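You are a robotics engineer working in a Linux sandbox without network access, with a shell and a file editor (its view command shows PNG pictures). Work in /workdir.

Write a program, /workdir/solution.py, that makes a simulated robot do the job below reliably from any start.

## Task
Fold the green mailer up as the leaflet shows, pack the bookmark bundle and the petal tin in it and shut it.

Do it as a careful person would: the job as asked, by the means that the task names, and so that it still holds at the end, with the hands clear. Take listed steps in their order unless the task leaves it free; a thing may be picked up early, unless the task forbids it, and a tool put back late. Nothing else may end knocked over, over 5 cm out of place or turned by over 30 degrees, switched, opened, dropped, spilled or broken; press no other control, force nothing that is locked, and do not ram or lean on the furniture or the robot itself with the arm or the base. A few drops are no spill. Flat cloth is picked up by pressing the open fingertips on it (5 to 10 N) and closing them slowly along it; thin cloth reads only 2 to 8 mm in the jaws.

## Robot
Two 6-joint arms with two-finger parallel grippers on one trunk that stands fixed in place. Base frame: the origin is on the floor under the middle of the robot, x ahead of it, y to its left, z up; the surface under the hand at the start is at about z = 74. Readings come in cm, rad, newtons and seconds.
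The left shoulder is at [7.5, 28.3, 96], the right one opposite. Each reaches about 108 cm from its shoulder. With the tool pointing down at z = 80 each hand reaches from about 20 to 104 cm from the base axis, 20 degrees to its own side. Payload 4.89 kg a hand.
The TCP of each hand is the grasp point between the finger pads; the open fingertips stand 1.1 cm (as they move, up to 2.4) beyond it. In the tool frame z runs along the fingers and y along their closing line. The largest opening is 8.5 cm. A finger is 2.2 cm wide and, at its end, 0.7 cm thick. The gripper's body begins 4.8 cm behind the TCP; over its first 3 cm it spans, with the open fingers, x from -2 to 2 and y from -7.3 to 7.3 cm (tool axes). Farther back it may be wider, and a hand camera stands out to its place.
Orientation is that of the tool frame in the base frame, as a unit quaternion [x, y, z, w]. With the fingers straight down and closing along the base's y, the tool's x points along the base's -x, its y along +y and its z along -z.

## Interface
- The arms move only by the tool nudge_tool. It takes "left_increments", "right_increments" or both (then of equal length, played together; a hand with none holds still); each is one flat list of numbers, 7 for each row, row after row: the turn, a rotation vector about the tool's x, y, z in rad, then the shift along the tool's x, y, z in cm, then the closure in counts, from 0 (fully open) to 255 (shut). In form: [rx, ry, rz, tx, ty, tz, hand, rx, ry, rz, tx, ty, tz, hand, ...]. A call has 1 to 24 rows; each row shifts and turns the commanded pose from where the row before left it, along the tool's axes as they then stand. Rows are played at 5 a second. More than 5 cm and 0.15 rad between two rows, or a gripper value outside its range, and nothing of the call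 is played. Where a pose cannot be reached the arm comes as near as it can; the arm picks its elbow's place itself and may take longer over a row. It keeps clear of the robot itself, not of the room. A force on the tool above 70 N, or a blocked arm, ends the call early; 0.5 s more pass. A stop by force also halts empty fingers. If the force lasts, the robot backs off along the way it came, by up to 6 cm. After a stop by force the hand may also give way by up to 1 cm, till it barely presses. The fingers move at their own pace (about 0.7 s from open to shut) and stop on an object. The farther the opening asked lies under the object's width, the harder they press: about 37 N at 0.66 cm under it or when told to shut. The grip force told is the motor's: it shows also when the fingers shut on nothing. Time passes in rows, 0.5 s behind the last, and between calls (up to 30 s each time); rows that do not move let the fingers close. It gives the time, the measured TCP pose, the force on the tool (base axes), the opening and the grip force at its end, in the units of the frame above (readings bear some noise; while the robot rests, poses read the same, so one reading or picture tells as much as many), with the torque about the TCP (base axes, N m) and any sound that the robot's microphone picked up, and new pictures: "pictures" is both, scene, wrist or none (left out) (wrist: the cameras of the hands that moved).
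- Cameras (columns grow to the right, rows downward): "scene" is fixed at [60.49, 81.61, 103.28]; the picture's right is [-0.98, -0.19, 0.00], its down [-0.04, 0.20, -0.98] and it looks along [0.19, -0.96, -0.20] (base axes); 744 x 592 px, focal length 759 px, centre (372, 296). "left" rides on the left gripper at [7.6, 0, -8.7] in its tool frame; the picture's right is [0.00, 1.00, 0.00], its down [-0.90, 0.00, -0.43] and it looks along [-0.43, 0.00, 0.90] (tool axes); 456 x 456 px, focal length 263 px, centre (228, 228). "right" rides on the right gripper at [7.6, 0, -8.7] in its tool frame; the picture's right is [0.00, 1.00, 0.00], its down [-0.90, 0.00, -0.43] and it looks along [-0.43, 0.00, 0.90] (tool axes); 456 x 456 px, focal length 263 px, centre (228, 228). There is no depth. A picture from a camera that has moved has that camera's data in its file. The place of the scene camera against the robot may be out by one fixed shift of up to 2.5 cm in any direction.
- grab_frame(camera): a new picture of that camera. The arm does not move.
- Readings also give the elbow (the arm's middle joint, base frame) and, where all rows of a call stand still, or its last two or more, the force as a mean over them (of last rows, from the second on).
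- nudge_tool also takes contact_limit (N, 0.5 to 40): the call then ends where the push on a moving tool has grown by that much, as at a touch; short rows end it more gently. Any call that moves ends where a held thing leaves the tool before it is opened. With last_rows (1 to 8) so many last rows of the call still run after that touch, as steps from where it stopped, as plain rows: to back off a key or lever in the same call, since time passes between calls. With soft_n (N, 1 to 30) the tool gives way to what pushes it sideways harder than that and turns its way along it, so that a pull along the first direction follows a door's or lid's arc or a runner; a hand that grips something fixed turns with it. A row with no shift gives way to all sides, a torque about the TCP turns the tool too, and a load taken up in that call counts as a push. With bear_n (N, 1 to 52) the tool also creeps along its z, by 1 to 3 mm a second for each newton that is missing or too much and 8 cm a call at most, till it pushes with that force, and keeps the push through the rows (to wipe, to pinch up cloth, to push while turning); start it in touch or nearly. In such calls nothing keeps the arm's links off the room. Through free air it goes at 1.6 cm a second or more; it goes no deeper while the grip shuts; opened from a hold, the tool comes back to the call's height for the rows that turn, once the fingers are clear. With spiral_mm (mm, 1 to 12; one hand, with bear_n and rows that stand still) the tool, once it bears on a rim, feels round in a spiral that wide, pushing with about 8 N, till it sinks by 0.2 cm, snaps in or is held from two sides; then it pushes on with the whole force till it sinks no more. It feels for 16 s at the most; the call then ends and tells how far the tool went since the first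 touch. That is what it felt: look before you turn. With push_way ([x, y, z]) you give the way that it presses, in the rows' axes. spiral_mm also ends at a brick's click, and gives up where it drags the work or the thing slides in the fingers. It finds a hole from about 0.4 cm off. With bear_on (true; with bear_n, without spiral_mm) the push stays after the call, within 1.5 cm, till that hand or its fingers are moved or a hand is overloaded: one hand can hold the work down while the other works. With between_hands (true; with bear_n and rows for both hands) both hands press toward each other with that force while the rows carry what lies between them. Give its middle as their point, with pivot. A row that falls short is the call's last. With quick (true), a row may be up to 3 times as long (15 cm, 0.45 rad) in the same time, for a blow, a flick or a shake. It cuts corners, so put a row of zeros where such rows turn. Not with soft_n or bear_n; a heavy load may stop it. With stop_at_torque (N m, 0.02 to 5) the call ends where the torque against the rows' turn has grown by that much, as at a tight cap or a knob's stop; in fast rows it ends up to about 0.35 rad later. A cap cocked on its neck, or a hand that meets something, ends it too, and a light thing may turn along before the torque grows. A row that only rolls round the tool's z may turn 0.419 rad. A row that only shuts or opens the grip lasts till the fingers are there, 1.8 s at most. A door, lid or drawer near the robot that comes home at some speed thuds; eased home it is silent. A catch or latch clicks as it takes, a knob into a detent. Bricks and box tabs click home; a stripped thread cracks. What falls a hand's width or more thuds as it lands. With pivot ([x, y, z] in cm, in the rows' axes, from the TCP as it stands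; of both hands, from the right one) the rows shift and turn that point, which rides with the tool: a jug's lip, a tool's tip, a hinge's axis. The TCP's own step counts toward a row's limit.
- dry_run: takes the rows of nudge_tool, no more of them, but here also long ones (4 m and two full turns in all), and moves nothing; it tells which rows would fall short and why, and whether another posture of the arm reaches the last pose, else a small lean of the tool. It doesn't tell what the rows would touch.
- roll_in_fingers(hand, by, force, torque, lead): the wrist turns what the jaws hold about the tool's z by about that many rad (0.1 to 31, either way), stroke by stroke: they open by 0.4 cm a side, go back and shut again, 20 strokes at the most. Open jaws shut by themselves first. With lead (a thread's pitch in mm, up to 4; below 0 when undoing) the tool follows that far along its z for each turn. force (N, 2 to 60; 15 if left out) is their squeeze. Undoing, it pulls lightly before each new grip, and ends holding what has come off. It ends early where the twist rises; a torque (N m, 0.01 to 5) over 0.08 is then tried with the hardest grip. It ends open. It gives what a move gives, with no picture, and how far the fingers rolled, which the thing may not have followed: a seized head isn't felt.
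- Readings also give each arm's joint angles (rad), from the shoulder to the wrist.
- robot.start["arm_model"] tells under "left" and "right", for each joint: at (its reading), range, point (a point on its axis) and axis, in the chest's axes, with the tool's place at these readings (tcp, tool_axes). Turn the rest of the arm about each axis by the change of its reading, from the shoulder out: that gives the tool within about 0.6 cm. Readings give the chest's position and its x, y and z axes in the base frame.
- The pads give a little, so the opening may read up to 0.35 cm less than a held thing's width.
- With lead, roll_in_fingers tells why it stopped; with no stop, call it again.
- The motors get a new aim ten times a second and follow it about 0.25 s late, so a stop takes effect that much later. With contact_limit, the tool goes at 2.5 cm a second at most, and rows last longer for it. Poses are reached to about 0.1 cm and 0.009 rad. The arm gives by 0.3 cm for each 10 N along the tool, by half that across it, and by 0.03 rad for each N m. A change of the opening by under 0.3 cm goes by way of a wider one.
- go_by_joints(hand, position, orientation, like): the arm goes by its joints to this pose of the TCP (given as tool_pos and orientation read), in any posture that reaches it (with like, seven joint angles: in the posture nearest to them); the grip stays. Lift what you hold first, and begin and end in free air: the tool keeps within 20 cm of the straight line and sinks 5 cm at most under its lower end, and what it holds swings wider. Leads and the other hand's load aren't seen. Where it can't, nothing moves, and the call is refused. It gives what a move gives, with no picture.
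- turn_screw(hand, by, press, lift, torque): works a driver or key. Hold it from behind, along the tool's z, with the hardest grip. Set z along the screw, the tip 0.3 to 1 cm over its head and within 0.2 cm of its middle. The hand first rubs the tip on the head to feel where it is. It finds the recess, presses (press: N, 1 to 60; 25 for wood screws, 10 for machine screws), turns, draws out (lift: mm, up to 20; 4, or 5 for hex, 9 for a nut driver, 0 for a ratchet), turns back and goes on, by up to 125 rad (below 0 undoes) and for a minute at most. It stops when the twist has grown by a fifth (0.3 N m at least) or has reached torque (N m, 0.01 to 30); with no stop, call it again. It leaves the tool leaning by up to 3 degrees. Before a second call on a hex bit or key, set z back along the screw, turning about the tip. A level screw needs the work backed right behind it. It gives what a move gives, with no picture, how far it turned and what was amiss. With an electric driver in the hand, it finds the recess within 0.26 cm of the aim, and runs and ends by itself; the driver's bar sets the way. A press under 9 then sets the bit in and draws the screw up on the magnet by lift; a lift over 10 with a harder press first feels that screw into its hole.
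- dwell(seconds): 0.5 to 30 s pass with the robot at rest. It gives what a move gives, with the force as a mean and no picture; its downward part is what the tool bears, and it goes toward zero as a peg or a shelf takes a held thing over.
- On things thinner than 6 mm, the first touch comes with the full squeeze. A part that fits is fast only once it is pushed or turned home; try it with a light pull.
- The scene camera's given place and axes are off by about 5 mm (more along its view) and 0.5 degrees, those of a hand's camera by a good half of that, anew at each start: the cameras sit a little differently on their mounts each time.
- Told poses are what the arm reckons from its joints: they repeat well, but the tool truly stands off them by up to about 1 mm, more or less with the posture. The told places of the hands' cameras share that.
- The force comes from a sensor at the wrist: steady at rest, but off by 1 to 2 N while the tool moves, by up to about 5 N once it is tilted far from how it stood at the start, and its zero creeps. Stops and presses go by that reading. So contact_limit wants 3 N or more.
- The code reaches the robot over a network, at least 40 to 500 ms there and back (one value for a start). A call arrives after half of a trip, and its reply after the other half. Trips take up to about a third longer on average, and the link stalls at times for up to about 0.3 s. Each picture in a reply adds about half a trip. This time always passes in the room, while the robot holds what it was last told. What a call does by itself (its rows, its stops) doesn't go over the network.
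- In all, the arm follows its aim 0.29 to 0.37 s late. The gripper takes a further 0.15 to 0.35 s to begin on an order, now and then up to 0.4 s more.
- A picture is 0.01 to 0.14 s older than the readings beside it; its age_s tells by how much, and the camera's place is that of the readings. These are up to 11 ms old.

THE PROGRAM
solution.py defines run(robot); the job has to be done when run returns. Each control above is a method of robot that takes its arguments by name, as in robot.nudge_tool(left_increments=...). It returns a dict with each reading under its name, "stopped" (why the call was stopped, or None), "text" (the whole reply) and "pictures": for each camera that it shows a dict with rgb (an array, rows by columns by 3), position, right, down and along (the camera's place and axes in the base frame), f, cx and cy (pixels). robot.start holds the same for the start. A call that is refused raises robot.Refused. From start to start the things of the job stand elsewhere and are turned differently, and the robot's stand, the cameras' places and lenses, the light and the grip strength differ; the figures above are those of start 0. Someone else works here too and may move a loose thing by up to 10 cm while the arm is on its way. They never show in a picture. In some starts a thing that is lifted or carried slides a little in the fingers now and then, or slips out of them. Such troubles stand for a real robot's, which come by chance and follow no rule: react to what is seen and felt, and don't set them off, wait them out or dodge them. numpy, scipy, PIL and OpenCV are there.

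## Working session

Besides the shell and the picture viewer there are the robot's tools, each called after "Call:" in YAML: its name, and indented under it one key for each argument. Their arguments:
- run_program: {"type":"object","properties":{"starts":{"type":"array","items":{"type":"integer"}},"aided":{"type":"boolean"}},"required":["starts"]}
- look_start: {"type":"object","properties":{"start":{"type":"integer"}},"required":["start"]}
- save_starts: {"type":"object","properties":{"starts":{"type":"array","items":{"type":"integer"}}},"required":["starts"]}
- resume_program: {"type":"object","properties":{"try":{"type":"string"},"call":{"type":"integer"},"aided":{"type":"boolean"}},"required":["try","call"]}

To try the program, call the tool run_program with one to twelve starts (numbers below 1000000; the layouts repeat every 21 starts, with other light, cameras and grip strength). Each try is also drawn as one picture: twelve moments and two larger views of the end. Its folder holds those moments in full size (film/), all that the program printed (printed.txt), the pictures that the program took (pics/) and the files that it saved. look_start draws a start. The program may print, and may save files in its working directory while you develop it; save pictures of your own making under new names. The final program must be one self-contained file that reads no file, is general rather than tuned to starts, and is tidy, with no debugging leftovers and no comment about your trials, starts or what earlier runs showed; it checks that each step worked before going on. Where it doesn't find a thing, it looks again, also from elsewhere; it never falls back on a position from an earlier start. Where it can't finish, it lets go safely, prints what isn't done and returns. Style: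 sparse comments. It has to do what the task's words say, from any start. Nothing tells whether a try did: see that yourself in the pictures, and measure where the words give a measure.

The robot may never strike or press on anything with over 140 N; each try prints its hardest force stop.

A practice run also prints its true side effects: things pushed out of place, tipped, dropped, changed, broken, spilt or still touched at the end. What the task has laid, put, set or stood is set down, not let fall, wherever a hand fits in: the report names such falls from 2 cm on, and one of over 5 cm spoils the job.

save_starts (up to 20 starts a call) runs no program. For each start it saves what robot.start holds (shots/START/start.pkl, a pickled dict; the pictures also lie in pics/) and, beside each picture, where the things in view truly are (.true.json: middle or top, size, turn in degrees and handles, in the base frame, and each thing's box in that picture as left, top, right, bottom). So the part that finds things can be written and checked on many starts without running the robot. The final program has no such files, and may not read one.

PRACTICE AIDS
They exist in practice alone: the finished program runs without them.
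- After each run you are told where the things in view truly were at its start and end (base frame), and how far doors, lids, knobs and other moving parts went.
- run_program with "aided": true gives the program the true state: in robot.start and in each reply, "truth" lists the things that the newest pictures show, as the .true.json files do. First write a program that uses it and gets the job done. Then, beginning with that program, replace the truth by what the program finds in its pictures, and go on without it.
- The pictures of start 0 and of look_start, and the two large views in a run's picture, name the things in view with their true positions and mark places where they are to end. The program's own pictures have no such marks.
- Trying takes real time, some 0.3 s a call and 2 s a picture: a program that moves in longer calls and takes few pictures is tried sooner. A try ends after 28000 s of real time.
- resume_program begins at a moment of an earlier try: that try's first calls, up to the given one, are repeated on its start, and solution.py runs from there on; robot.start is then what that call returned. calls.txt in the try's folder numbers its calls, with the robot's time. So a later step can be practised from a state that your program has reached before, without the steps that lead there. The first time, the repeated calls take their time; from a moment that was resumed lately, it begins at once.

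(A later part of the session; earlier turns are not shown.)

```bash
cd /workdir; cat dev/p/job.py
```

```text
SURVEY = [((72, 32), 0, 32, 56), ((88, 18), 0, 30, 48), ((80, 45), 50, 30, 48), ((52, 52), 60, 30, 48)]
OVERHANG_DEPTH, TURNING_DEPTH, WORK_DEPTH = 5.5, 15.0, 9.5
CARD, WALL = 0.32, 0.94


def latched(side):
    return {(name, side): 89.7 for name in ("outer", "top", "inner", "front ear", "back ear")}


class Job:
    def __init__(self, robot):
        self.arms = Arms(robot)
        self.mounts = {side: np.zeros(6) for side in NAME}
        self.box = self.edge = self.extent = None
        self.fast, self.brace_slack = {}, 0.0
        self.bundle = Thing("bookmark bundle", 13.0, 4.5, 1.7, 3.9)
        self.tin = Thing("petal tin", 5.2, 5.2, 1.9, 0.0)

    def steps(self):
        return [
            ("find the mailer and the things to pack", self.survey),
            ("make room for folding", self.make_room),
            ("bring the mailer to the table's edge", self.bring_blank),
            ("raise the front wall", self.raise_front),
            ("raise the back wall", self.raise_back),
            ("turn the ears in", self.turn_ears),
            ("roll the side walls over the ears", self.roll_sides),
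            ("pack the bookmark bundle", lambda: self.pack(self.bundle, CARD)),
            ("pack the petal tin", lambda: self.pack(self.tin, CARD + self.bundle.height)),
            ("fold the lid's wings and tuck flap", self.fold_lid_flaps),
            ("shut the lid", self.shut_lid),
        ]

    def insist(self, done, action, failure, tries=3):
        """Repeats an action, which ends with a look at the mailer, till it has worked."""
        for _ in range(tries):
            if done():
                return
            try:
                action()
            except Setback:
                self.let_go()
                self.look()
        if not done():
            raise Trouble(failure)

    # Moving

    def work(self, paths, **options):
        self.arms.move({side: [self.box.pose(pose, side) for pose in path] for side, path in paths.items()}, **options)

    def do(self, side, *path, **options):
        self.work({side: path}, **options)

    def press(self, side, pose, newtons):
        self.do(side, pose.raised(5), pose.raised(1))
        self.do(side, pose.raised(-newtons / STIFFNESS), speed=2.5)

    def check_grip(self, side, thickness):
        if not thickness - 0.2 < self.arms.gap(side) < thickness + 0.4:
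            raise Setback("the grip missed")

    def let_go(self):
        free = {side: self.arms.measured(side, min(self.arms.gap(side) + 2.5, FULL)) for side in NAME}
        self.arms.play({side: [pose, pose, pose, pose.backed(8)] for side, pose in free.items()}, speed=10)

    def travel(self, goals):
        """Takes hands to poses high above the table, rising first."""
        paths = {}
        for side, goal in goals.items():
            aim = self.arms.aim[side]
            paths[side] = [aim.raised(max(0, TABLE + 18 - aim.p[2])), goal]
        self.arms.move(paths, speed=22, swing=0.145)

    def rest(self, *sides):
        self.travel({side: Pose(vec(46, 42 if side == LEFT else -35, TABLE + 24), attitude(180)) for side in sides})

    def within_reach(self, side, pose):
        """The table may end at a wall, which the right forearm has to stay off."""
        wall = max(self.extent[1], self.edge.local(vec(70, -58, 0))[0])
        return spare_reach(side, pose) > 0 and (side == LEFT or self.edge.local(pose.wrist)[0] + 19 < wall)

    def work_place(self, depth, turned=0.0):
        """A place that far inside the table's edge, between the arms, with the front wall toward the robot."""
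        lateral = self.edge.local(vec(70, 6, 0))[0]
        return Place(*self.edge.point(vec(lateral, depth, 0))[:2], self.edge.yaw + turned)

    # Looking

    def views(self, poses):
        self.travel(poses)
        return [View(self.arms.robot.grab_frame(camera=NAME[side])["pictures"][NAME[side]], self.mounts[side])
                for side in poses]

    def survey_views(self):
        for (x, y), inward, lean, distance in SURVEY:
            yield self.views({side: viewpoint(vec(x, -y * side, TABLE), 180 - inward * side, lean, distance)
                              for side in NAME})

    def views_of_box(self, sides, distance):
        target = self.box.point(vec(0, 3, 3))
        return self.views({side: viewpoint(target, 180 + 45 * side, 32, distance) for side in sides})

    def look(self, expected=None, sides=NAME, distance=42):
        expected = expected or {}
        self.box = self.box.folded(expected)
        for farther in (0, 0, 10):
            views = self.views_of_box(sides, distance + farther)
            box = measure(self.box, views, expected, self.fast)
            if confirmed(box, views, share=0.45):
                moved, self.box = np.linalg.norm(box.o - self.box.o), box
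                if moved < 4:
                    return views
        raise Trouble("the mailer can't be made out")

    def look_at_blank(self):
        self.box = find_blank(self.views_of_box(NAME, 50))
        self.box = self.box or next(filter(None, map(find_blank, self.survey_views())), None)
        if not self.box:
            raise Trouble("the mailer is out of sight")

    def survey(self):
        views = []
        for more in self.survey_views():
            views += more
            self.box = find_blank(views)
            self.edge, self.extent = self.box and find_table_edge(views, self.box) or (None, None)
            for thing in (self.bundle, self.tin):
                thing.place = thing.place or find_thing(thing, more)
            if self.edge and self.bundle.place and self.tin.place:
                return
        raise Trouble("not everything is in sight")

    def calibrate(self):
        """Finds how the cameras sit on the hands, from views all round the flat blank."""
        views = []
        for side in NAME:
            self.rest(-side)
            for bearing, lean in ((-90 * side, 6), (180, 12), (90 * side, 6)):
                views += self.views({side: viewpoint(self.box.point(HUB), bearing, lean, 37)})
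        self.box = fit(self.box, views, dict(x=2, y=2, yaw=5), list(self.mounts.values()))
        self.rest(LEFT)

    # Handling the things to pack

    def spot(self, thing):
        """Finds the thing from close by, searching the table where it has gone. Gives the hand and its way home."""
        for _ in range(4):
            top = thing.place.point(thing.height * UP)
            side = min(NAME, key=lambda side: np.linalg.norm(top - shoulder(side)))
            home = azimuth(vec(40, -20 * side, 0) - top)
            poses = [viewpoint(top, home, lean, 26, FULL) for lean in (5, 15, 25, 35, 45)]
            self.rest(-side)
            place = find_thing(thing, self.views({side: next((pose for pose in poses if self.within_reach(side, pose)), poses[-1])}))
            if place and np.linalg.norm(place.o - thing.place.o) < 4:
                thing.place = place
                return side, home
            thing.place = place or next(filter(None, (find_thing(thing, views) for views in self.survey_views())), thing.place)
        raise Trouble(f"the {thing.name} is out of sight")

    def draw_near(self, thing, side, home, shift):
        """Drags the thing under fingertips that lean toward home."""
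        along = thing.place.M[:, 0]
        top = thing.place.point(thing.height * UP) + along * (along @ way(home)) * (thing.length - thing.width) / 2
        start = touching(top + 0.5 * way(home), -UP, attitude(home, 38, home), 1.0)
        self.arms.play({side: [start.moved(5 * UP + 2 * way(home)), start.raised(1.2)]})
        self.arms.play({side: [start.raised(-0.5)]}, speed=2, contact_limit=4)
        start = self.arms.aim[side].raised(-0.15)
        self.arms.play({side: [start, start.moved(shift), start.moved(shift + 5 * UP)]}, speed=6)
        thing.place = Place(*(thing.place.o + shift)[:2], thing.place.yaw)

    def pick(self, thing):
        """Grips the thing from straight above and gives the hand that holds it."""
        for _ in range(6):
            side, home = self.spot(thing)
            place = thing.place
            camera = home if thing.round else min(place.yaw, place.yaw + 180, key=lambda yaw: abs(wrap(yaw - home)))
            grip = touching(place.point(0.6 * UP), -UP, attitude(camera), thing.width).opened(FULL)
            inward = unit(self.work_place(WORK_DEPTH).point(20 * side * X) - place.o)
            short = next((k for k in range(20) if self.within_reach(side, grip.moved(k * inward + 6 * UP))), 20)
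            if short:
                self.draw_near(thing, side, home, (short + 2) * inward)
                continue
            self.arms.move({side: [grip.raised(4)]})
            if not self.arms.play({side: [grip]}, contact_limit=6):
                self.arms.play({side: [grip.opened(0)]})
                if abs(self.arms.gap(side) - thing.width) < 0.6:
                    return side
            free = self.arms.aim[side].opened(FULL)
            self.arms.move({side: [free, free.raised(5)]})
        raise Trouble(f"the {thing.name} can't be gripped")

    def carry(self, thing, side, *path):
        """Sets the held thing down at the end of the path; or back where it was, if it meets something too high."""
        path = [self.arms.aim[side], *path]
        for way_there in (path, path[::-1]):
            self.arms.play({side: way_there[1:-1]}, speed=14)
            if self.arms.gap(side) > 1:
                self.arms.play({side: [way_there[-1].raised(-1)]}, speed=2.5, contact_limit=4)
            if self.arms.gap(side) < 1 or self.arms.measured(side).p[2] < way_there[-1].p[2] + 1:
                break
        free = self.arms.measured(side, thing.width + 0.8)
        thing.place = Place(*free.p[:2], thing.place.yaw)
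        self.arms.move({side: [free, free, free.raised(9)]}, speed=10)

    def room_at(self, points):
        """How far points lie from all that the mailer and the hands will sweep over."""
        work = self.work_place(WORK_DEPTH).local(points)
        room = [off_blank(place.local(points)) for place in self.route()]
        room.append(np.linalg.norm(work[..., :2], axis=-1) - 28)
        room.append(np.hypot(np.maximum(np.abs(work[..., 0]) - 32, 0), work[..., 1]) - 3)
        return np.min(room, axis=0)

    def in_the_way(self, thing):
        return self.room_at(thing.place.point(thing.rim)).min() < 1.5

    def set_aside(self, thing, other):
        side = self.pick(thing)
        grip, rim = self.arms.aim[side], thing.place.point(thing.rim) - thing.place.o
        spots = self.edge.point(grid(np.arange(self.extent[0], self.extent[1]), np.arange(32), 0)).reshape(-1, 3)
        on_table = self.edge.local(spots[:, None] + rim).min(axis=1)[:, :2] > (self.extent[0] + 2, 3)
        spots = spots[on_table.all(axis=1) & (np.linalg.norm(spots - other.place.o, axis=1) > 16)]
        ends = [grip.moved(spot - thing.place.o) for spot in spots[self.room_at(spots[:, None] + rim).min(axis=1) > 3]]
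        ends = [end for end in ends if self.within_reach(side, end.raised(16))] or [grip]
        end = min(ends, key=lambda end: np.linalg.norm(end.p - grip.p))
        self.carry(thing, side, grip.raised(1.2), end.raised(1.2), end)

    def make_room(self):
        for thing, other in itertools.permutations((self.bundle, self.tin)):
            for _ in range(4):
                if self.in_the_way(thing):
                    self.set_aside(thing, other)
                    self.spot(thing)
            if self.in_the_way(thing):
                raise Trouble(f"no room for the {thing.name}")

    # Sliding the flat blank

    def route(self):
        """The blank's way to the table's edge. A long turn is made close to the edge, clear of what stands behind."""
        goal = self.work_place(OVERHANG_DEPTH)
        stops, swing = [self.box, goal], wrap(goal.yaw - self.box.yaw)
        if abs(swing) > 50:
            hub, yaws = self.work_place(TURNING_DEPTH).o, (self.box.yaw, goal.yaw - 40 * np.sign(swing))
            stops[1:1] = [Place(*(hub - turn(UP, yaw) @ HUB)[:2], yaw) for yaw in yaws]
        return [self.box] + [place for a, b in zip(stops, stops[1:]) for place in a.toward(b, HUB)[1:]]

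    def followed(self, route, fingers):
        """The part of the route that these fingers can follow. Leaning ones would climb the card pushing outward."""
        farthest = dict.fromkeys(NAME, np.inf)
        for i, place in enumerate(route):
            tips = {side: in_notch(side, place, *finger) for side, finger in fingers.items()}
            if abs(wrap(azimuth(tips[LEFT].p - tips[RIGHT].p) - 90)) > 80:
                return route[:i]
            for side, tip in tips.items():
                distance = -spare_reach(side, tip)
                outward = fingers[side][-1] and distance > farthest[side] + 1
                if outward or not self.within_reach(side, tip.raised(8)) or self.edge.local(tip.p)[1] < -5:
                    return route[:i]
                farthest[side] = min(farthest[side], distance)
        return route

    def slide_blank(self):
        """Cages the blank between two fingers that press lightly on the table, and slides it as far as they can."""
        def paths(places, lift=0.0, **options):
            return {side: [in_notch(side, place, *finger, **options).raised(lift - depth[side]) for place in places]
                    for side, finger in fingers.items()}

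        route, depth = self.route(), dict.fromkeys(NAME, 0.14)
        pairs = cages(np.sign(wrap(route[-1].yaw - route[0].yaw)) or 1)
        choices = [{RIGHT: (*right, leaning == RIGHT), LEFT: (*left, leaning == LEFT)}
                   for leaning in (None, RIGHT, LEFT) for right, left in pairs]
        fingers = max(choices, key=lambda fingers: len(self.followed(route, fingers)))
        route = self.followed(route, fingers)
        if len(route) < 2:
            raise Trouble("the mailer is out of reach")
        self.travel({side: path[0] for side, path in paths(route[:1], 8, clear=1.2).items()})
        free = {side: self.arms.force(side)[2] for side in NAME}
        self.arms.move(paths(route[:1], clear=1.2), speed=8)
        for side in NAME:
            depth[side] += np.clip((3 + free[side] - self.arms.force(side)[2]) / STIFFNESS, -0.08, 0.12)
        self.arms.move(paths(route[:1] * 2 + route), speed=8)
        self.arms.move(paths(route[-1:], 4, clear=1.2), speed=10)
        self.box = self.box.moved_to(route[-1])

    def lies_at(self, goal, across, deep, degrees):
        lateral, depth, _ = goal.local(self.box.o)
        return abs(lateral) < across and abs(depth) < deep and abs(wrap(self.box.yaw - goal.yaw)) < degrees

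    def at_the_edge(self):
        return self.lies_at(self.work_place(OVERHANG_DEPTH), 3, 1.8, 10)

    def bring_blank(self):
        for _ in range(10):
            self.look_at_blank()
            if self.at_the_edge():
                return self.calibrate()
            try:
                self.slide_blank()
            except Setback:
                self.let_go()
        raise Trouble("the mailer doesn't follow the fingers")

    # Folding the box

    def folded(self, name, degrees):
        return self.box.folds[name] >= degrees

    def push_front(self):
        if not self.at_the_edge():
            self.bring_blank()
        hold, start = base_press(), front_push(-28)
        self.work({LEFT: [hold.raised(8)], RIGHT: [start.moved(vec(0, -5, 12))]})
        self.press(LEFT, hold, 20)
        self.do(RIGHT, start.moved(-5 * Y), start, speed=10)
        self.do(RIGHT, *sweep(front_push, -28, 140), *[front_push(140)] * 2)
        self.do(RIGHT, *sweep(front_push, 140, 60, 12), front_push(60).moved(vec(4, -4, 8)))
        self.do(LEFT, hold.raised(6), speed=10)
        self.look({"front": 72})

    def raise_front(self):
        self.insist(lambda: self.folded("front", 50), self.push_front, "the front wall stays down")

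    def tow(self, goal):
        """Slides the mailer by its front wall."""
        def pull():
            angle = self.box.folds["front"] - 3
            self.rest(RIGHT)
            self.travel({LEFT: self.box.pose(tow_grip(angle, 3.4).backed(9).raised(6), LEFT)})
            self.do(LEFT, tow_grip(angle, 3.4).backed(9), tow_grip(angle, 3.4), tow_grip(angle, 0), speed=10)
            self.check_grip(LEFT, CARD)
            self.arms.move({LEFT: [place.pose(tow_grip(angle, 0), LEFT) for place in self.box.toward(goal)]}, speed=10)
            self.box = self.box.moved_to(goal)
            self.do(LEFT, tow_grip(angle, 3.4), tow_grip(angle, 3.4).backed(9), speed=10)
            self.look({"front": angle})

        self.insist(lambda: self.lies_at(goal, 2.5, 2, 7), pull, "the mailer can't be slid")

    def push_back(self):
        self.tow(self.work_place(WORK_DEPTH - 0.5, -120))
        start, leans = back_push(-6), [pose.raised(-1.1) for pose in sweep(rolling_press, 15, 48, 5)]
        self.rest(RIGHT)
        self.work({LEFT: [rolling_press(15).raised(12)], RIGHT: [start.moved(vec(0, 5, 14))]})
        self.press(LEFT, rolling_press(15), 22)
        self.work({RIGHT: [start.moved(4 * Y), start], LEFT: leans}, speed=12)
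        self.do(RIGHT, *sweep(back_push, 0, 138, 5.5))
        self.do(RIGHT, *sweep(back_push, 138, 100), back_push(100).moved(8 * Y), back_push(100).moved(vec(0, 14, 12)))
        self.do(LEFT, *leans[::-1], rolling_press(10).raised(-1.1))
        self.do(LEFT, rolling_press(10).raised(12), speed=10)
        self.look({"back": 64, "front": 58})

    def raise_back(self):
        self.insist(lambda: self.folded("back", 48), self.push_back, "the back wall stays down")

    def square_up(self):
        self.tow(self.work_place(WORK_DEPTH))
        self.rest(RIGHT, LEFT)

    def grab_front(self, side, angle):
        self.do(side, front_grip(angle, 5).backed(9))
        self.do(side, front_grip(angle, 5), front_grip(angle, 0), speed=10)
        self.check_grip(side, CARD)

    def drop_front(self, side, angle):
        self.do(side, front_grip(angle, 0), front_grip(angle, 3.5), front_grip(angle, 3.5).backed(9), speed=10)

    def push_ears(self, side):
        self.square_up()
        self.grab_front(-side, self.box.folds["front"])
        self.do(-side, front_grip(82, 0).raised(-0.6), speed=5)
        for name, push, back in (("back ear", back_ear_push, 12), ("front ear", front_ear_push, 8)):
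            if not self.folded((name, side), 76):
                self.do(side, push(-35).backed(back), push(-35))
                self.do(side, *sweep(push, -35, 165, 9.6))
                self.do(side, *sweep(push, 165, 68, 14), push(68).backed(back))
        self.drop_front(-side, 75)
        self.look({("back ear", side): 85, ("front ear", side): 85, "front": 73, "back": 58})

    def turn_ears(self):
        for side in (LEFT, RIGHT):
            self.insist(lambda: self.folded(("back ear", side), 76) and self.folded(("front ear", side), 76),
                        lambda: self.push_ears(side), "an ear stays out")

    def square_walls(self):
        """Leaves the left hand holding the left ears together, with both walls just short of upright."""
        def braced(angle, roll):
            return brace(angle, roll).moved(self.brace_slack * Y)

        self.grab_front(LEFT, self.box.folds["front"])
        self.work({RIGHT: [braced(50, 19).backed(9).raised(8), braced(50, 19).backed(9)],
                   LEFT: [front_grip(92, 0).raised(-0.5)]})
        self.do(RIGHT, *sweep(lambda angle: braced(angle, 19), 50, 87, 6), speed=10)
        free = self.arms.force(RIGHT)[2]
        for depth in (0.3, 0.6, 0.85, 1.1, 1.35):
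            self.do(RIGHT, *[braced(87, 12).raised(-depth)] * 2, swing=0.05, speed=3)
            if self.arms.force(RIGHT)[2] > free + 9:
                break
        self.do(LEFT, front_grip(92, 0), front_grip(92, 3), front_grip(92, 3).backed(9), speed=10)
        self.do(LEFT, ear_grip(2.6).backed(9))
        self.do(LEFT, ear_grip(2.6).raised(0.8), ear_grip(2.6), speed=8)
        self.do(LEFT, *[ear_grip(0)] * 2)
        self.do(LEFT, ear_grip(0).raised(-0.6), speed=3)
        self.do(RIGHT, braced(82, 20), braced(82, 20).backed(9), braced(82, 20).backed(9).raised(8), speed=10)
        self.check_grip(LEFT, CARD)
        self.grab_front(RIGHT, 92)
        self.do(RIGHT, *[front_grip(86, 0)] * 3, swing=0.04)
        self.drop_front(RIGHT, 86)
        self.look({"front": 86, "back": 87, ("back ear", LEFT): 90, ("front ear", LEFT): 90}, [RIGHT], 32)
        if self.folded("back", 78):
            self.brace_slack += 0.05 * (self.box.folds["back"] - 86.5)
        if not all(81.5 < self.box.folds[name] < 90 for name in ("front", "back")):
            raise Setback("the walls aren't upright")

    def lift_flap(self, side, hold, pivot):
        """The holding hand tilts the mailer so that a finger gets under the flat side flap and raises it."""
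        under = Pose(vec(20.3, -0.5, 0.65), attitude(-90, 45, 0))
        tilted = hold.turned(turn(Y, np.degrees(3.8 / (21.5 + pivot))), pivot * X)
        self.do(side, under.moved(vec(4, -4, 20)))
        self.work({side: [under.moved(vec(4, 0, 10)), under.moved(4 * X)], -side: [tilted]})
        self.do(side, under, speed=10)
        self.do(-side, hold.raised(-0.5), speed=5, swing=0.04)
        self.do(side, *sweep(flap_push, 15, 92, 6))

    def seat_tabs(self, side):
        """Squeezes the rolled wall lightly and strokes down it, which draws its tabs into their slots."""
        clamp = roll_push(180).opened(WALL - 0.32)
        for lift in (0, 0.3, 0.6):
            self.do(side, *[clamp.opened(0).raised(lift)] * 3)
            if self.arms.gap(side) < WALL + 0.15:
                self.do(side, clamp, clamp)
                self.do(side, clamp.raised(-1.7), speed=1.5)
                self.do(side, *[clamp.raised(-1).opened(2)] * 2)
                return

    def roll_side(self, side, hold, pivot):
        """Rolls a side wall in till its tabs click, and presses it home. The other hand holds the mailer."""
        start, clicks = 70 if self.folded(("outer", side), 25) else 5, self.arms.clicks
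        if start == 5:
            self.lift_flap(side, hold, pivot)
        else:
            self.do(side, roll_push(start).moved(vec(10, -4, 10)), roll_push(start).moved(vec(10, 0, 0.5)))
        for unrolling in ([], sweep(roll_push, 165, 120), sweep(roll_push, 165, 120)):
            self.do(side, *unrolling, *sweep(roll_push, 120 if unrolling else start, 180, 6.5))
            self.seat_tabs(side)
            if self.arms.clicks > clicks:
                break
        self.do(side, roll_push(180).opened(2).backed(7), speed=10)
        self.press(side, top_press(), 30)
        self.do(side, *[top_press().raised(-30 / STIFFNESS)] * 5, top_press().raised(5), speed=10)

    def rolled(self, side):
        return self.folded(("outer", side), 82) and self.box.folds["top", side] + self.box.folds["inner", side] > 165

    def roll_right(self):
        self.square_up()
        self.square_walls()
        self.roll_side(RIGHT, ear_grip(0), 21.5)
        self.do(LEFT, ear_grip(0), ear_grip(2), ear_grip(2), ear_grip(2).backed(9), speed=10)
        self.look(latched(RIGHT) | {("front ear", LEFT): 85, ("back ear", LEFT): 85})

    def roll_left(self):
        self.square_up()
        self.grab_wall(RIGHT)
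        self.roll_side(LEFT, wall_grip(0), 9.47)
        self.drop_wall(RIGHT)
        self.look(latched(LEFT))

    def roll_sides(self):
        for side, roll in ((RIGHT, self.roll_right), (LEFT, self.roll_left)):
            self.insist(lambda: self.rolled(side), roll, f"the {NAME[side]} wall doesn't latch", 5)
            self.box, self.fast = self.box.folded(latched(side)), self.fast | latched(side)

    # Packing

    def pack(self, thing, height):
        R = attitude(-90) if thing.round else attitude(0, 5, -90)
        inside = touching(vec(0, -0.1, height + 0.6), -UP, R, thing.width).opened(0)
        above = inside.raised(8.5 - height)
        for _ in range(4):
            self.tow(self.work_place(WORK_DEPTH))
            side = self.pick(thing)
            beside = above.moved(vec(20, -3, 0))
            path = [self.box.pose(pose, side) for pose in (beside.raised(-6), beside, above.moved(-1.5 * Y), above, inside)]
            self.carry(thing, side, self.arms.aim[side].raised(1.2), *path)
            self.arms.move({side: [self.arms.aim[side].moved(self.box.M @ vec(4 * side, -8, 6))]})
            place = find_thing(thing, self.look(), TABLE + height)
            if place and (np.abs(self.box.local(place.point(thing.rim))[:, :2]) < (8.8, 5.9)).all():
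                return
        raise Trouble(f"the {thing.name} doesn't get in")

    # Shutting

    def grab_wall(self, side):
        self.do(side, wall_grip(2.8).backed(8))
        self.do(side, wall_grip(2.8), wall_grip(0), wall_grip(0).raised(-0.4), speed=10)
        self.check_grip(side, WALL)

    def drop_wall(self, side):
        self.do(side, wall_grip(0), wall_grip(2.8), wall_grip(2.8), wall_grip(2.8).backed(8), speed=10)

    def push_wing(self, side):
        R, t = self.box.frames()["lid"]
        lean = (self.box.local(R @ (PANELS["lid"].corners[0] + 6 * Y) + t) - LID_HINGE - 6 * lid_axes(-3)[0]) * Y
        start = wing_push(-25).moved(lean)
        self.do(side, start.moved(vec(5, -8, 4)), start.moved(vec(5, 0, 2)), start)
        self.do(side, *[pose.moved(lean) for pose in sweep(wing_push, -25, 175, 7)])
        self.do(side, *[pose.moved(lean) for pose in sweep(wing_push, 175, 75, 12)], wing_push(75).moved(vec(3, -8, 2)))

    def bend_tuck(self):
        start, end = tuck_grip(self.box.folds["tuck"], 3.5), tuck_grip(50, 3)
        self.do(LEFT, start.moved(vec(8, -9, 3)), start.moved(vec(5, -4, 6)), start.backed(6))
        self.do(LEFT, start, start.opened(0), start.opened(0), speed=10)
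        self.check_grip(LEFT, CARD)
        self.do(LEFT, *sweep(lambda angle: tuck_grip(angle, 0), self.box.folds["tuck"], 82, 5.2))
        self.do(LEFT, *sweep(lambda angle: tuck_grip(angle, 0), 82, 50, 7), end, end, end.backed(7), end.backed(7).raised(8))

    def push_lid_flaps(self):
        self.square_up()
        self.grab_wall(LEFT)
        if not self.folded(("wing", RIGHT), 78):
            self.push_wing(RIGHT)
        self.grab_wall(RIGHT)
        self.drop_wall(LEFT)
        if not self.folded(("wing", LEFT), 78):
            self.push_wing(LEFT)
        if not self.folded("tuck", 28):
            self.bend_tuck()
        self.drop_wall(RIGHT)
        self.look({("wing", RIGHT): 87, ("wing", LEFT): 88, "tuck": 41, "lid": 0})

    def fold_lid_flaps(self):
        self.insist(lambda: all(self.folded(("wing", side), 78) for side in NAME) and self.folded("tuck", 28),
                    self.push_lid_flaps, "a flap of the lid stays out")

    def push_lid(self):
        shift = Y * (5.65 + 5.8 * cos(self.box.folds["back"]) - LID_HINGE[1])
        lid, tuck = self.box.folds["lid"] + self.box.folds["back"] - 90, self.box.folds["tuck"]
        self.rest(RIGHT)
        self.press(RIGHT, wall_press(), 18)
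        bending = [pose.moved(shift) for pose in sweep(lambda angle: tuck_push(angle, lid), tuck - 12, tuck_at(lid))]
        self.do(LEFT, bending[0].raised(6), bending[0])
        self.do(LEFT, *bending, speed=8)
        self.do(LEFT, *[pose.moved(shift) for pose in sweep(lid_push, lid, 90, 2.7)], speed=8)
        self.do(LEFT, lid_push(90).moved(shift + 8 * UP), speed=10)
        self.do(RIGHT, wall_press().raised(8), speed=10)
        self.look({"lid": 179 - self.box.folds["back"], "tuck": 85})

    def shut_lid(self):
        self.insist(lambda: self.folded("lid", 166 - self.box.folds["back"]), self.push_lid, "the lid stays open")


def run(robot):
    job = Job(robot)
    steps = job.steps()
    for i, (_, step) in enumerate(steps):
        try:
            step()
        except (Trouble, robot.Refused) as trouble:
            job.let_go()
            print(f"Gave up: {trouble}. Not done: {'; '.join(what for what, _ in steps[i:])}.")
            return
```

```bash
cd /workdir; cat dev/p/model.py dev/p/find.py
```

```text
def both_halves(half):
    return half + [(-x, y) for x, y in reversed(half)]


def cut_out():
    """Each panel of the blank: its parent, the way it sticks out, its outline from hinge to hinge."""
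    panels = {
        "base": (None, None, both_halves([(9.32, -5.65), (9.32, 5.65)])),
        "front": ("base", -Y, both_halves([(9.02, -5.65), (9.02, -11.45)])),
        "back": ("base", Y, both_halves([(9.02, 5.65), (9.02, 11.45)])),
        "lid": ("back", Y, both_halves([(8.25, 11.45), (8.25, 22.37)])),
        "tuck": ("lid", Y, both_halves([(7.7, 22.37), (7.7, 25.3), (7.45, 26.4), (6.7, 27.2), (5.6, 27.5)])),
    }
    ear = [(9.02, 5.95), (13.75, 5.95), (14.2, 6.5), (14.2, 9.6), (11.75, 11.03), (9.02, 11.24)]
    one_side = {
        "front ear": ("front", [(x, -y) for x, y in ear]),
        "back ear": ("back", ear),
        "wing": ("lid", [(8.25, 11.6), (10.05, 12.4), (11.7, 14.1), (13.07, 16.3), (13.07, 20), (8.25, 21.72)]),
        "outer": ("base", [(9.32, -5.65), (15.13, -5.77), (15.13, 5.77), (9.32, 5.65)]),
        "top": ("outer", [(15.13, -5.45), (15.8, -5.4), (15.8, 5.4), (15.13, 5.45)]),
        "inner": ("top", [(15.8, -5.32), (21.38, -5.05), (21.38, 5.05), (15.8, 5.32)]),
    }
    for side in NAME:
        for name, (parent, outline) in one_side.items():
            parent = (parent, side) if parent in one_side else parent
            panels[name, side] = (parent, side * X, [(side * x, y) for x, y in outline])
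    return panels


class Panel:
    def __init__(self, parent, out, outline):
        self.parent, self.out = parent, out
        self.corners = np.array([(x, y, HALF) for x, y in outline])
        self.sides = np.roll(self.corners, -1, axis=0) - self.corners
        normals = np.cross(self.sides, UP) / np.linalg.norm(self.sides, axis=1, keepdims=True)
        self.normals = normals * np.sign((self.corners[0] - self.corners.mean(axis=0)) @ normals[0])

    def outside(self, points):
        """How far points of the flat blank lie outside this panel."""
        return (points @ self.normals.T - (self.corners * self.normals).sum(axis=1)).max(axis=-1)

    def rim(self, spacing=0.4):
        counts = (np.linalg.norm(self.sides, axis=1) / spacing).astype(int)
        points = [corner + side * (k + 0.5) / n for corner, side, n in zip(self.corners, self.sides, counts)
                  for k in range(n)]
        return np.array(points), np.repeat(self.normals, counts, axis=0)


PANELS = {name: Panel(*spec) for name, spec in cut_out().items()}


def all_rims():
    """Points on the panels' rims: their panel, place and outward normal, and whose crease they lie on, if any."""
    rims = []
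    for i, (name, panel) in enumerate(PANELS.items()):
        points, normals = panel.rim()
        crease = np.full(len(points), -1)
        for j, (other, neighbour) in enumerate(PANELS.items()):
            if other == panel.parent or neighbour.parent == name:
                crease[neighbour.outside(points + 0.02 * normals) < 0] = max(i, j)
        rims.append((np.full(len(points), i), points, normals, crease))
    return [np.concatenate(column) for column in zip(*rims)]


RIM_PANEL, RIM, RIM_NORMAL, RIM_CREASE = all_rims()


def carried(frames, panel, points):
    """Points of the flat blank, each carried along by its panel."""
    R, t = (np.array(column)[panel] for column in zip(*frames.values()))
    return np.einsum("nij,nj->ni", R, points) + t


class Mailer(Place):
    """The mailer's place and the angles of its creases."""

    def __init__(self, x, y, yaw, folds=None):
        super().__init__(x, y, yaw)
        self.folds = {**dict.fromkeys(PANELS, 0.0), **(folds or {})}

    def stepped(self, steps):
        x, y = self.o[:2] + [steps.get(axis, 0) for axis in "xy"]
        folds = {name: angle + steps.get(name, 0) for name, angle in self.folds.items()}
        return Mailer(x, y, self.yaw + steps.get("yaw", 0), folds)

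    def folded(self, folds):
        return Mailer(*self.o[:2], self.yaw, self.folds | folds)

    def moved_to(self, place):
        return Mailer(*place.o[:2], place.yaw, self.folds)

    def frames(self):
        """For each panel, the turn and shift that take the flat blank's points to the base frame."""
        frames = {"base": (self.M, self.o)}
        for name, panel in list(PANELS.items())[1:]:
            R, t = frames[panel.parent]
            fold = turn(np.cross(panel.out, UP), self.folds[name])
            frames[name] = R @ fold, t + R @ (panel.corners[0] - fold @ panel.corners[0])
        return frames


def hidden(frames, eye, points, beyond=False):
    """Whether some panel lies between the eye and each point, or anywhere along that ray."""
    blocked = np.zeros(len(points), bool)
    for name, (R, t) in frames.items():
        start, rays = (eye - t) @ R, (points - eye) @ R
        depth = (HALF - start[2]) / (rays[:, 2] + 1e-9)
        near = beyond or depth < 1 - 0.1 / np.linalg.norm(rays, axis=1)
        blocked |= near & (depth > 0) & (PANELS[name].outside(start + depth[:, None] * rays) < 0.1)
    return blocked


class View:
    """The part of a hand's picture that its fingers leave free. mount corrects the camera's turn and place."""

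    def __init__(self, picture, mount):
        self.rgb = np.asarray(picture["rgb"], np.float32)[:int(picture["cy"] + 0.08 * picture["f"])]
        self.told = np.array([picture[key] for key in ("right", "down", "along")], float)
        self.position, self.f = np.array(picture["position"], float), picture["f"]
        self.centre, self.mount = vec(picture["cx"], picture["cy"]) - 0.5, mount
        red, green, blue = cv2.split(cv2.GaussianBlur(self.rgb, (0, 0), 0.6))
        self.green = (green - red) / (green + red + 20)
        ratios = (red / (green + 1))[self.green > 2 * GREEN]
        self.foreign = red - green * (np.median(ratios) if ratios.size else 0.7)
        self.apart = self.foreign / (0.17 * green + 8)
        self.pink = (np.minimum(red - green, 2 * (blue - green) + 50)) / (red + green + 20)
        self.white, self.light = np.log(blue + 10), np.log(red + green + 20)

    @property
    def eye(self):
        return self.position + self.mount[3:] @ self.told

    @property
    def axes(self):
        return Rotation.from_rotvec(self.mount[:3]).as_matrix() @ self.told

    def pixels(self, points):
        local = (points - self.eye) @ self.axes.T
        return self.centre + self.f * local[..., :2] / np.maximum(local[..., 2:], 1e-3)

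    def on_level(self, pixel, z):
        ray = np.append((pixel - self.centre) / self.f, 1) @ self.axes
        return self.eye + ray * (z - self.eye[2]) / min(ray[2], -1e-3)

    def holds(self, pixels, margin=2):
        return ((pixels > margin) & (pixels < vec(*self.green.shape[::-1]) - 1 - margin)).all(axis=-1)

    @staticmethod
    def sample(image, pixels):
        return ndimage.map_coordinates(image, [pixels[..., 1], pixels[..., 0]], order=1, mode="nearest")

    def at(self, image, points):
        """The image's values at points of the room, NaN where they are out of view."""
        pixels = self.pixels(points)
        return np.where(self.holds(pixels), self.sample(image, pixels), np.nan)


class Outline:
    """The points where the green of a mailer should end in a view: at its silhouette and beside its cut edges."""

    def __init__(self, mailer, view):
        def blocked(points, beyond=False):
            return hidden(frames, view.eye, carried(frames, RIM_PANEL, points), beyond)

        self.view, frames = view, mailer.frames()
        sight = np.array([(view.eye - t) @ R for R, t in frames.values()])[RIM_PANEL] - RIM
        distance = np.linalg.norm(sight, axis=1)
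        face, bend = np.sign(sight[:, 2:]), np.array(list(mailer.folds.values()))[RIM_CREASE] * (RIM_CREASE >= 0)
        cut = (RIM_CREASE < 0) & (2 * HALF * (sight * RIM_NORMAL).sum(axis=1) * view.f > distance ** 2)
        corner = RIM + face * HALF * (UP - np.tan(np.radians(np.minimum(bend, 100)) / 2)[:, None] * RIM_NORMAL)
        free = ~cut & (np.abs(sight[:, 2]) > 0.15 * distance) & ((RIM_CREASE < 0) | (face[:, 0] < 0) & (bend > 30))
        free &= ~blocked(corner - 0.15 * RIM_NORMAL) & ~blocked(corner + 0.5 * RIM_NORMAL, True)
        cut &= ~blocked(RIM + 0.15 * RIM_NORMAL)
        kinds = [(free, corner, RIM_NORMAL)]
        kinds += [(cut & blocked(RIM + s * 3 * HALF * UP, True), RIM + s * HALF * UP, 0 * RIM - s * UP) for s in (1, -1)]
        keep, points, outward = (np.concatenate(column) for column in zip(*kinds))
        panel, tangent = np.tile(RIM_PANEL, 3), np.tile(np.cross(RIM_NORMAL, UP), (3, 1))
        keep &= view.holds(view.pixels(carried(frames, panel, points)))
        self.panel, self.points = panel[keep], points[keep]
        self.at = self.pixels(frames)
        along, away = (self.pixels(frames, 0.05 * step[keep]) - self.at for step in (tangent, outward))
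        across = along[:, ::-1] * vec(1, -1) / np.linalg.norm(along, axis=1, keepdims=True)
        self.across = across * np.sign((across * away).sum(axis=1, keepdims=True))
        self.scale = view.f / np.tile(distance, 3)[keep]

    def pixels(self, frames, step=0.0):
        return self.view.pixels(carried(frames, self.panel, self.points + step))

    def shift(self, frames):
        return ((self.pixels(frames) - self.at) * self.across).sum(axis=1)

    def edges(self, window):
        """How many pixels farther out the green does end, NaN where it doesn't within window cm."""
        if not len(self.at):
            return np.zeros(0)
        limit = np.maximum(window * self.scale, 1.5)[:, None]
        steps = np.arange(-np.ceil(limit.max()) - 2, np.ceil(limit.max()) + 2.1, 0.5)
        pixels = self.at[:, None] + steps[:, None] * self.across[:, None]
        foreign, apart = self.view.sample(self.view.foreign, pixels), self.view.sample(self.view.apart, pixels)
        rise, steps = foreign[:, 6:-2] - foreign[:, 2:-6], steps[4:-4]
        ends = (apart[:, :-8] < 1) & (apart[:, 5:-3].clip(min=apart[:, 8:]) > 0.8) & (np.abs(steps) <= limit)
        ends &= (rise > 5) & (rise >= np.roll(rise, 1, axis=1)) & (rise >= np.roll(rise, -1, axis=1))
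        best = (ends * np.minimum(rise, 30) / (1 + (steps / limit) ** 2)).argmax(axis=1).clip(1, len(steps) - 2)
        before, peak, after = (rise[np.arange(len(best)), best + k] for k in (-1, 0, 1))
        between = np.clip(0.25 * (after - before) / np.maximum(2 * peak - before - after, 1e-3), -0.25, 0.25)
        return np.where(ends.any(axis=1), steps[best] + between, np.nan)


def fit(mailer, views, spread, mounts=(), windows=(1.2, 0.8, 0.5, 0.3, 0.2, 0.15)):
    """Adjusts the values named in spread, each known about that well, and the given camera mounts."""
    mount_spread = [0.005] * 3 + [0.25] * 3
    sigma = np.array([*spread.values()] + mount_spread * len(mounts))
    moved = np.concatenate([np.zeros(len(spread)), *mounts])
    for window in windows:
        outlines, frames = [Outline(mailer, view) for view in views], mailer.frames()
        found = np.concatenate([outline.edges(window) for outline in outlines])
        scale = np.concatenate([outline.scale for outline in outlines])
        slopes = []
        for name in spread:
            nudged = mailer.stepped({name: 1e-3}).frames()
            slopes.append(np.concatenate([outline.shift(nudged) for outline in outlines]) / 1e-3)
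        for mount in mounts:
            for k in range(6):
                mount[k] += 1e-5
                slopes.append(np.concatenate([outline.shift(frames) for outline in outlines]) / 1e-5)
                mount[k] -= 1e-5
        seen = ~np.isnan(found)
        J, found, step = np.array(slopes).T[seen], found[seen], np.zeros(len(sigma))
        noise = np.maximum(0.4 * window * scale[seen], 0.5)
        for _ in range(5):
            weight = 1 / (noise ** 2 + (found - J @ step) ** 2) ** 2 * noise ** 2 / 4
            step = np.linalg.solve(J.T * weight @ J + np.diag(sigma ** -2.0), J.T * weight @ found - moved / sigma ** 2)
        moved += step
        mailer = mailer.stepped(dict(zip(spread, step)))
        for mount, change in zip(mounts, step[len(spread):].reshape(-1, 6)):
            mount += change
    return mailer


def agreement(mailer, views, names=PANELS, window=0.2):
    """How many outline points of these panels the views confirm, and how many they should show."""
    chosen = [i for i, name in enumerate(PANELS) if name in names]
    outlines = [Outline(mailer, view) for view in views]
    met = np.concatenate([~np.isnan(outline.edges(window))[np.isin(outline.panel, chosen)] for outline in outlines])
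    return met.sum(), len(met)


def grid(xs, ys, z):
    return np.stack(np.meshgrid(xs, ys, [z], indexing="ij"), axis=-1)[:, :, 0]


def off_blank(points):
    """How far points of the mailer's frame lie outside the flat blank."""
    return np.min([panel.outside(points) for panel in PANELS.values()], axis=0)


def green_map(views, z):
    """Cells of 1 cm on the table's level: 1 where the views show green, -1 where not, 0 where none shows it."""
    cells = grid(np.arange(10, 140), np.arange(-110, 110), z)
    votes = sum(np.nan_to_num(np.sign(view.at(view.green, cells) - GREEN)) for view in views)
    return cells, np.sign(votes).astype(np.float32)


def find_blank(views):
    cells, green = green_map(views, TABLE + 2 * HALF)
    around = grid(np.arange(-31, 32), np.arange(-31, 32), 0)
    found = []
    for yaw in range(0, 360, 6):
        off = off_blank(around @ turn(UP, yaw))
        shape = np.select([off < 0.1, off < 3], [1.0, -1.0]).astype(np.float32)
        likeness = cv2.filter2D(green, -1, shape, borderType=cv2.BORDER_CONSTANT) / np.abs(shape).sum()
        found.append((likeness.max(), *cells.reshape(-1, 3)[likeness.argmax(), :2], yaw))
    likeness, x, y, yaw = max(found)
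    if likeness < 0.45:
        return None
    return fit(Mailer(x, y, wrap(yaw)), views, dict(x=3, y=3, yaw=10), windows=(2, 1.2, 0.8, 0.5, 0.4))


def find_table_edge(views, blank):
    """The table's near edge as a place whose y points into the table, and how far it runs along x."""
    def brightening(inward, offset):
        foot = way(inward)[..., None, :] * offset[..., None, None] + TABLE * UP
        points = foot + way(inward - 90)[..., None, :] * along[:, None]
        step = 0.7 * way(inward)[..., None, :]
        seen = []
        for view in views:
            outer, inner, deeper = (view.at(view.light, points + k * step) for k in (-1, 1, 4))
            rise = inner - outer - np.maximum(deeper - inner, 0)
            seen.append(np.where(view.at(view.green, points + step) < GREEN, rise, np.nan))
        return np.nan_to_num(np.fmax.reduce(np.clip(seen, -0.1, 0.5)))

    along, inward, offset = np.arange(-100.0, 100, 4), 0, 55
    for turns, shifts in ((np.arange(-64, 65, 1.0), np.arange(-35, 35, 1.0)), (np.arange(-1, 1, 0.1),) * 2):
        inward, offset = np.meshgrid(inward + turns, offset + shifts)
        score = brightening(inward, offset).sum(axis=-1)
        score[(way(inward) * blank.o).sum(axis=-1) < offset] = 0
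        best = score >= 0.98 * score.max()
        inward, offset = np.median(inward[best]), np.median(offset[best])
    if score.max() < 2:
        return None
    along = np.arange(-100.0, 100)
    stretch = along[ndimage.median_filter(brightening(inward, offset), 9) > 0.2]
    return Place(*(offset * way(inward))[:2], inward - 90), (stretch.min(), stretch.max())


class Thing:
    """Something to pack: white on top, with a pink flower that far from its middle."""

    def __init__(self, name, length, width, height, flower):
        self.name, self.length, self.width, self.height, self.flower = name, length, width, height, flower
        self.round = length == width
        if self.round:
            self.normals = way(np.arange(0, 360, 12.0))
            self.rim = self.normals * (width / 2 - 0.2)
        else:
            sides = [(x * X + s * width / 2 * Y, s * Y) for s in (-1, 1) for x in np.arange(-6, 6.1, 0.8) if abs(x) > 1.5]
            ends = [(s * length / 2 * X + y * Y, s * X) for s in (-1, 1) for y in np.arange(-1.75, 1.8, 0.5)]
            self.rim, self.normals = map(np.array, zip(*sides, *ends))
        self.place = None

    def likeness(self, view, centres, yaw, widths):
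        M = turn(UP, yaw)
        inner, outer = (view.at(view.white, centres[:, None, None] + (self.rim + s * widths[:, None, None] * self.normals) @ M.T)
                        for s in (-1, 1))
        return np.nan_to_num(np.clip(inner - outer, -0.1, 0.25)).mean(axis=(1, 2)) / 0.25

    def match(self, view, flower):
        """The likeliest place of this thing round a flower, and its likeness from 0 to 1."""
        def best_of(candidates, span, widths):
            shifts = grid(np.linspace(-span, span, 11), np.linspace(-span, span, 11), 0).reshape(-1, 3)
            scores = [(self.likeness(view, centre + shifts, yaw, widths), centre, yaw) for centre, yaw in candidates]
            score, centre, yaw = max(scores, key=lambda entry: entry[0].max())
            return score.max(), centre + shifts[score.argmax()], yaw

        yaws = [0] if self.round else np.arange(0, 360, 5.0)
        _, centre, yaw = best_of([(flower - self.flower * way(yaw), yaw) for yaw in yaws], 1.5, vec(0.5))
        yaws = [0] if self.round else yaw + np.arange(-4, 4.1)
        return best_of([(centre, yaw) for yaw in yaws], 0.5, vec(0.15, 0.3, 0.5))


def flowers(view, z, count=4):
    """The pinkest spots of a view, as points at height z."""
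    pink, pixels = view.pink.copy(), np.indices(view.pink.shape)[::-1].transpose(1, 2, 0)
    for _ in range(count):
        peak = pixels.reshape(-1, 2)[pink.argmax()]
        off = np.linalg.norm(pixels - peak, axis=-1) * np.linalg.norm(view.on_level(peak, z) - view.eye) / view.f
        if pink.max() > PINK:
            yield view.on_level(pixels[(off < 2.5) & (pink >= 0.7 * pink.max())].mean(axis=0), z)
        pink[off < 3.5] = 0


def find_thing(thing, views, z=TABLE):
    """Where the thing lies on a surface at height z, or None."""
    found = [thing.match(view, flower) for view in views for flower in flowers(view, z + thing.height)]
    score, centre, yaw = max(found, key=lambda match: match[0], default=(0, None, None))
    return Place(*centre[:2], yaw) if score > 0.75 else None


def relocate(mailer, views, step):
    """The mailer, folded as it is, where it best covers the green within twelve steps of its place."""
    frames, shifts = mailer.frames(), step * grid(np.arange(-12, 13), np.arange(-12, 13), 0).reshape(-1, 1, 3)
    inside, outside = (carried(frames, RIM_PANEL, RIM + k * RIM_NORMAL)[::4] for k in (-0.3 - step / 2, 0.6 + step / 2))
    probes = [(view, inside, 1) for view in views]
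    probes += [(view, outside[~hidden(frames, view.eye, outside, True)], -1) for view in views]
    found = []
    for swing in step * np.arange(-30, 31, 5):
        likeness = 0
        for view, points, sign in probes:
            green = view.at(view.green, (points - mailer.o) @ turn(UP, swing).T + mailer.o + shifts)
            likeness += sign * np.nan_to_num(np.sign(green - GREEN)).sum(axis=1) / max(len(points), 1)
        found.append((likeness.max(), *shifts[likeness.argmax(), 0, :2], swing))
    _, x, y, swing = max(found)
    return mailer.stepped(dict(x=x, y=y, yaw=swing))


def confirmed(mailer, views, names=PANELS, share=0.55):
    met, due = agreement(mailer, views, names)
    return met >= share * due


def measure(mailer, views, loose, fast=()):
    """The mailer as the views show it. The creases in loose have just been worked, those in fast are locked."""
    def merit(guess, window=0.2):
        met, due = agreement(guess, views, window=window)
        return met - 0.3 * due

    def fitted(guess, loose, windows):
        rough = dict(x=1, y=1, yaw=4) | {name: 8.0 for name in loose if name not in fast}
        return fit(fit(guess, views, rough, windows=windows), views, spread | rough, windows=(0.4, 0.3, 0.2, 0.15))

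    spread = {name: 2.0 for name in list(PANELS)[1:] if name not in fast}
    moved = relocate(relocate(mailer, views, 1.0), views, 0.2)
    best = max(fitted(mailer, loose, (1.2, 0.8, 0.5)), fitted(moved, loose, (0.5,)), key=merit)
    for name in spread:
        if not confirmed(best, views, [name]):
            angles = [*range(-10, 121, 6), *best.folds[name] + np.arange(-9, 10, 2)]
            guess = max((best.folded({name: angle}) for angle in angles), key=lambda guess: merit(guess, 0.3))
            if merit(guess, 0.3) > merit(best, 0.3) + 4:
                best = max(best, fitted(guess, [name], (0.3,)), key=merit)
    return best
```

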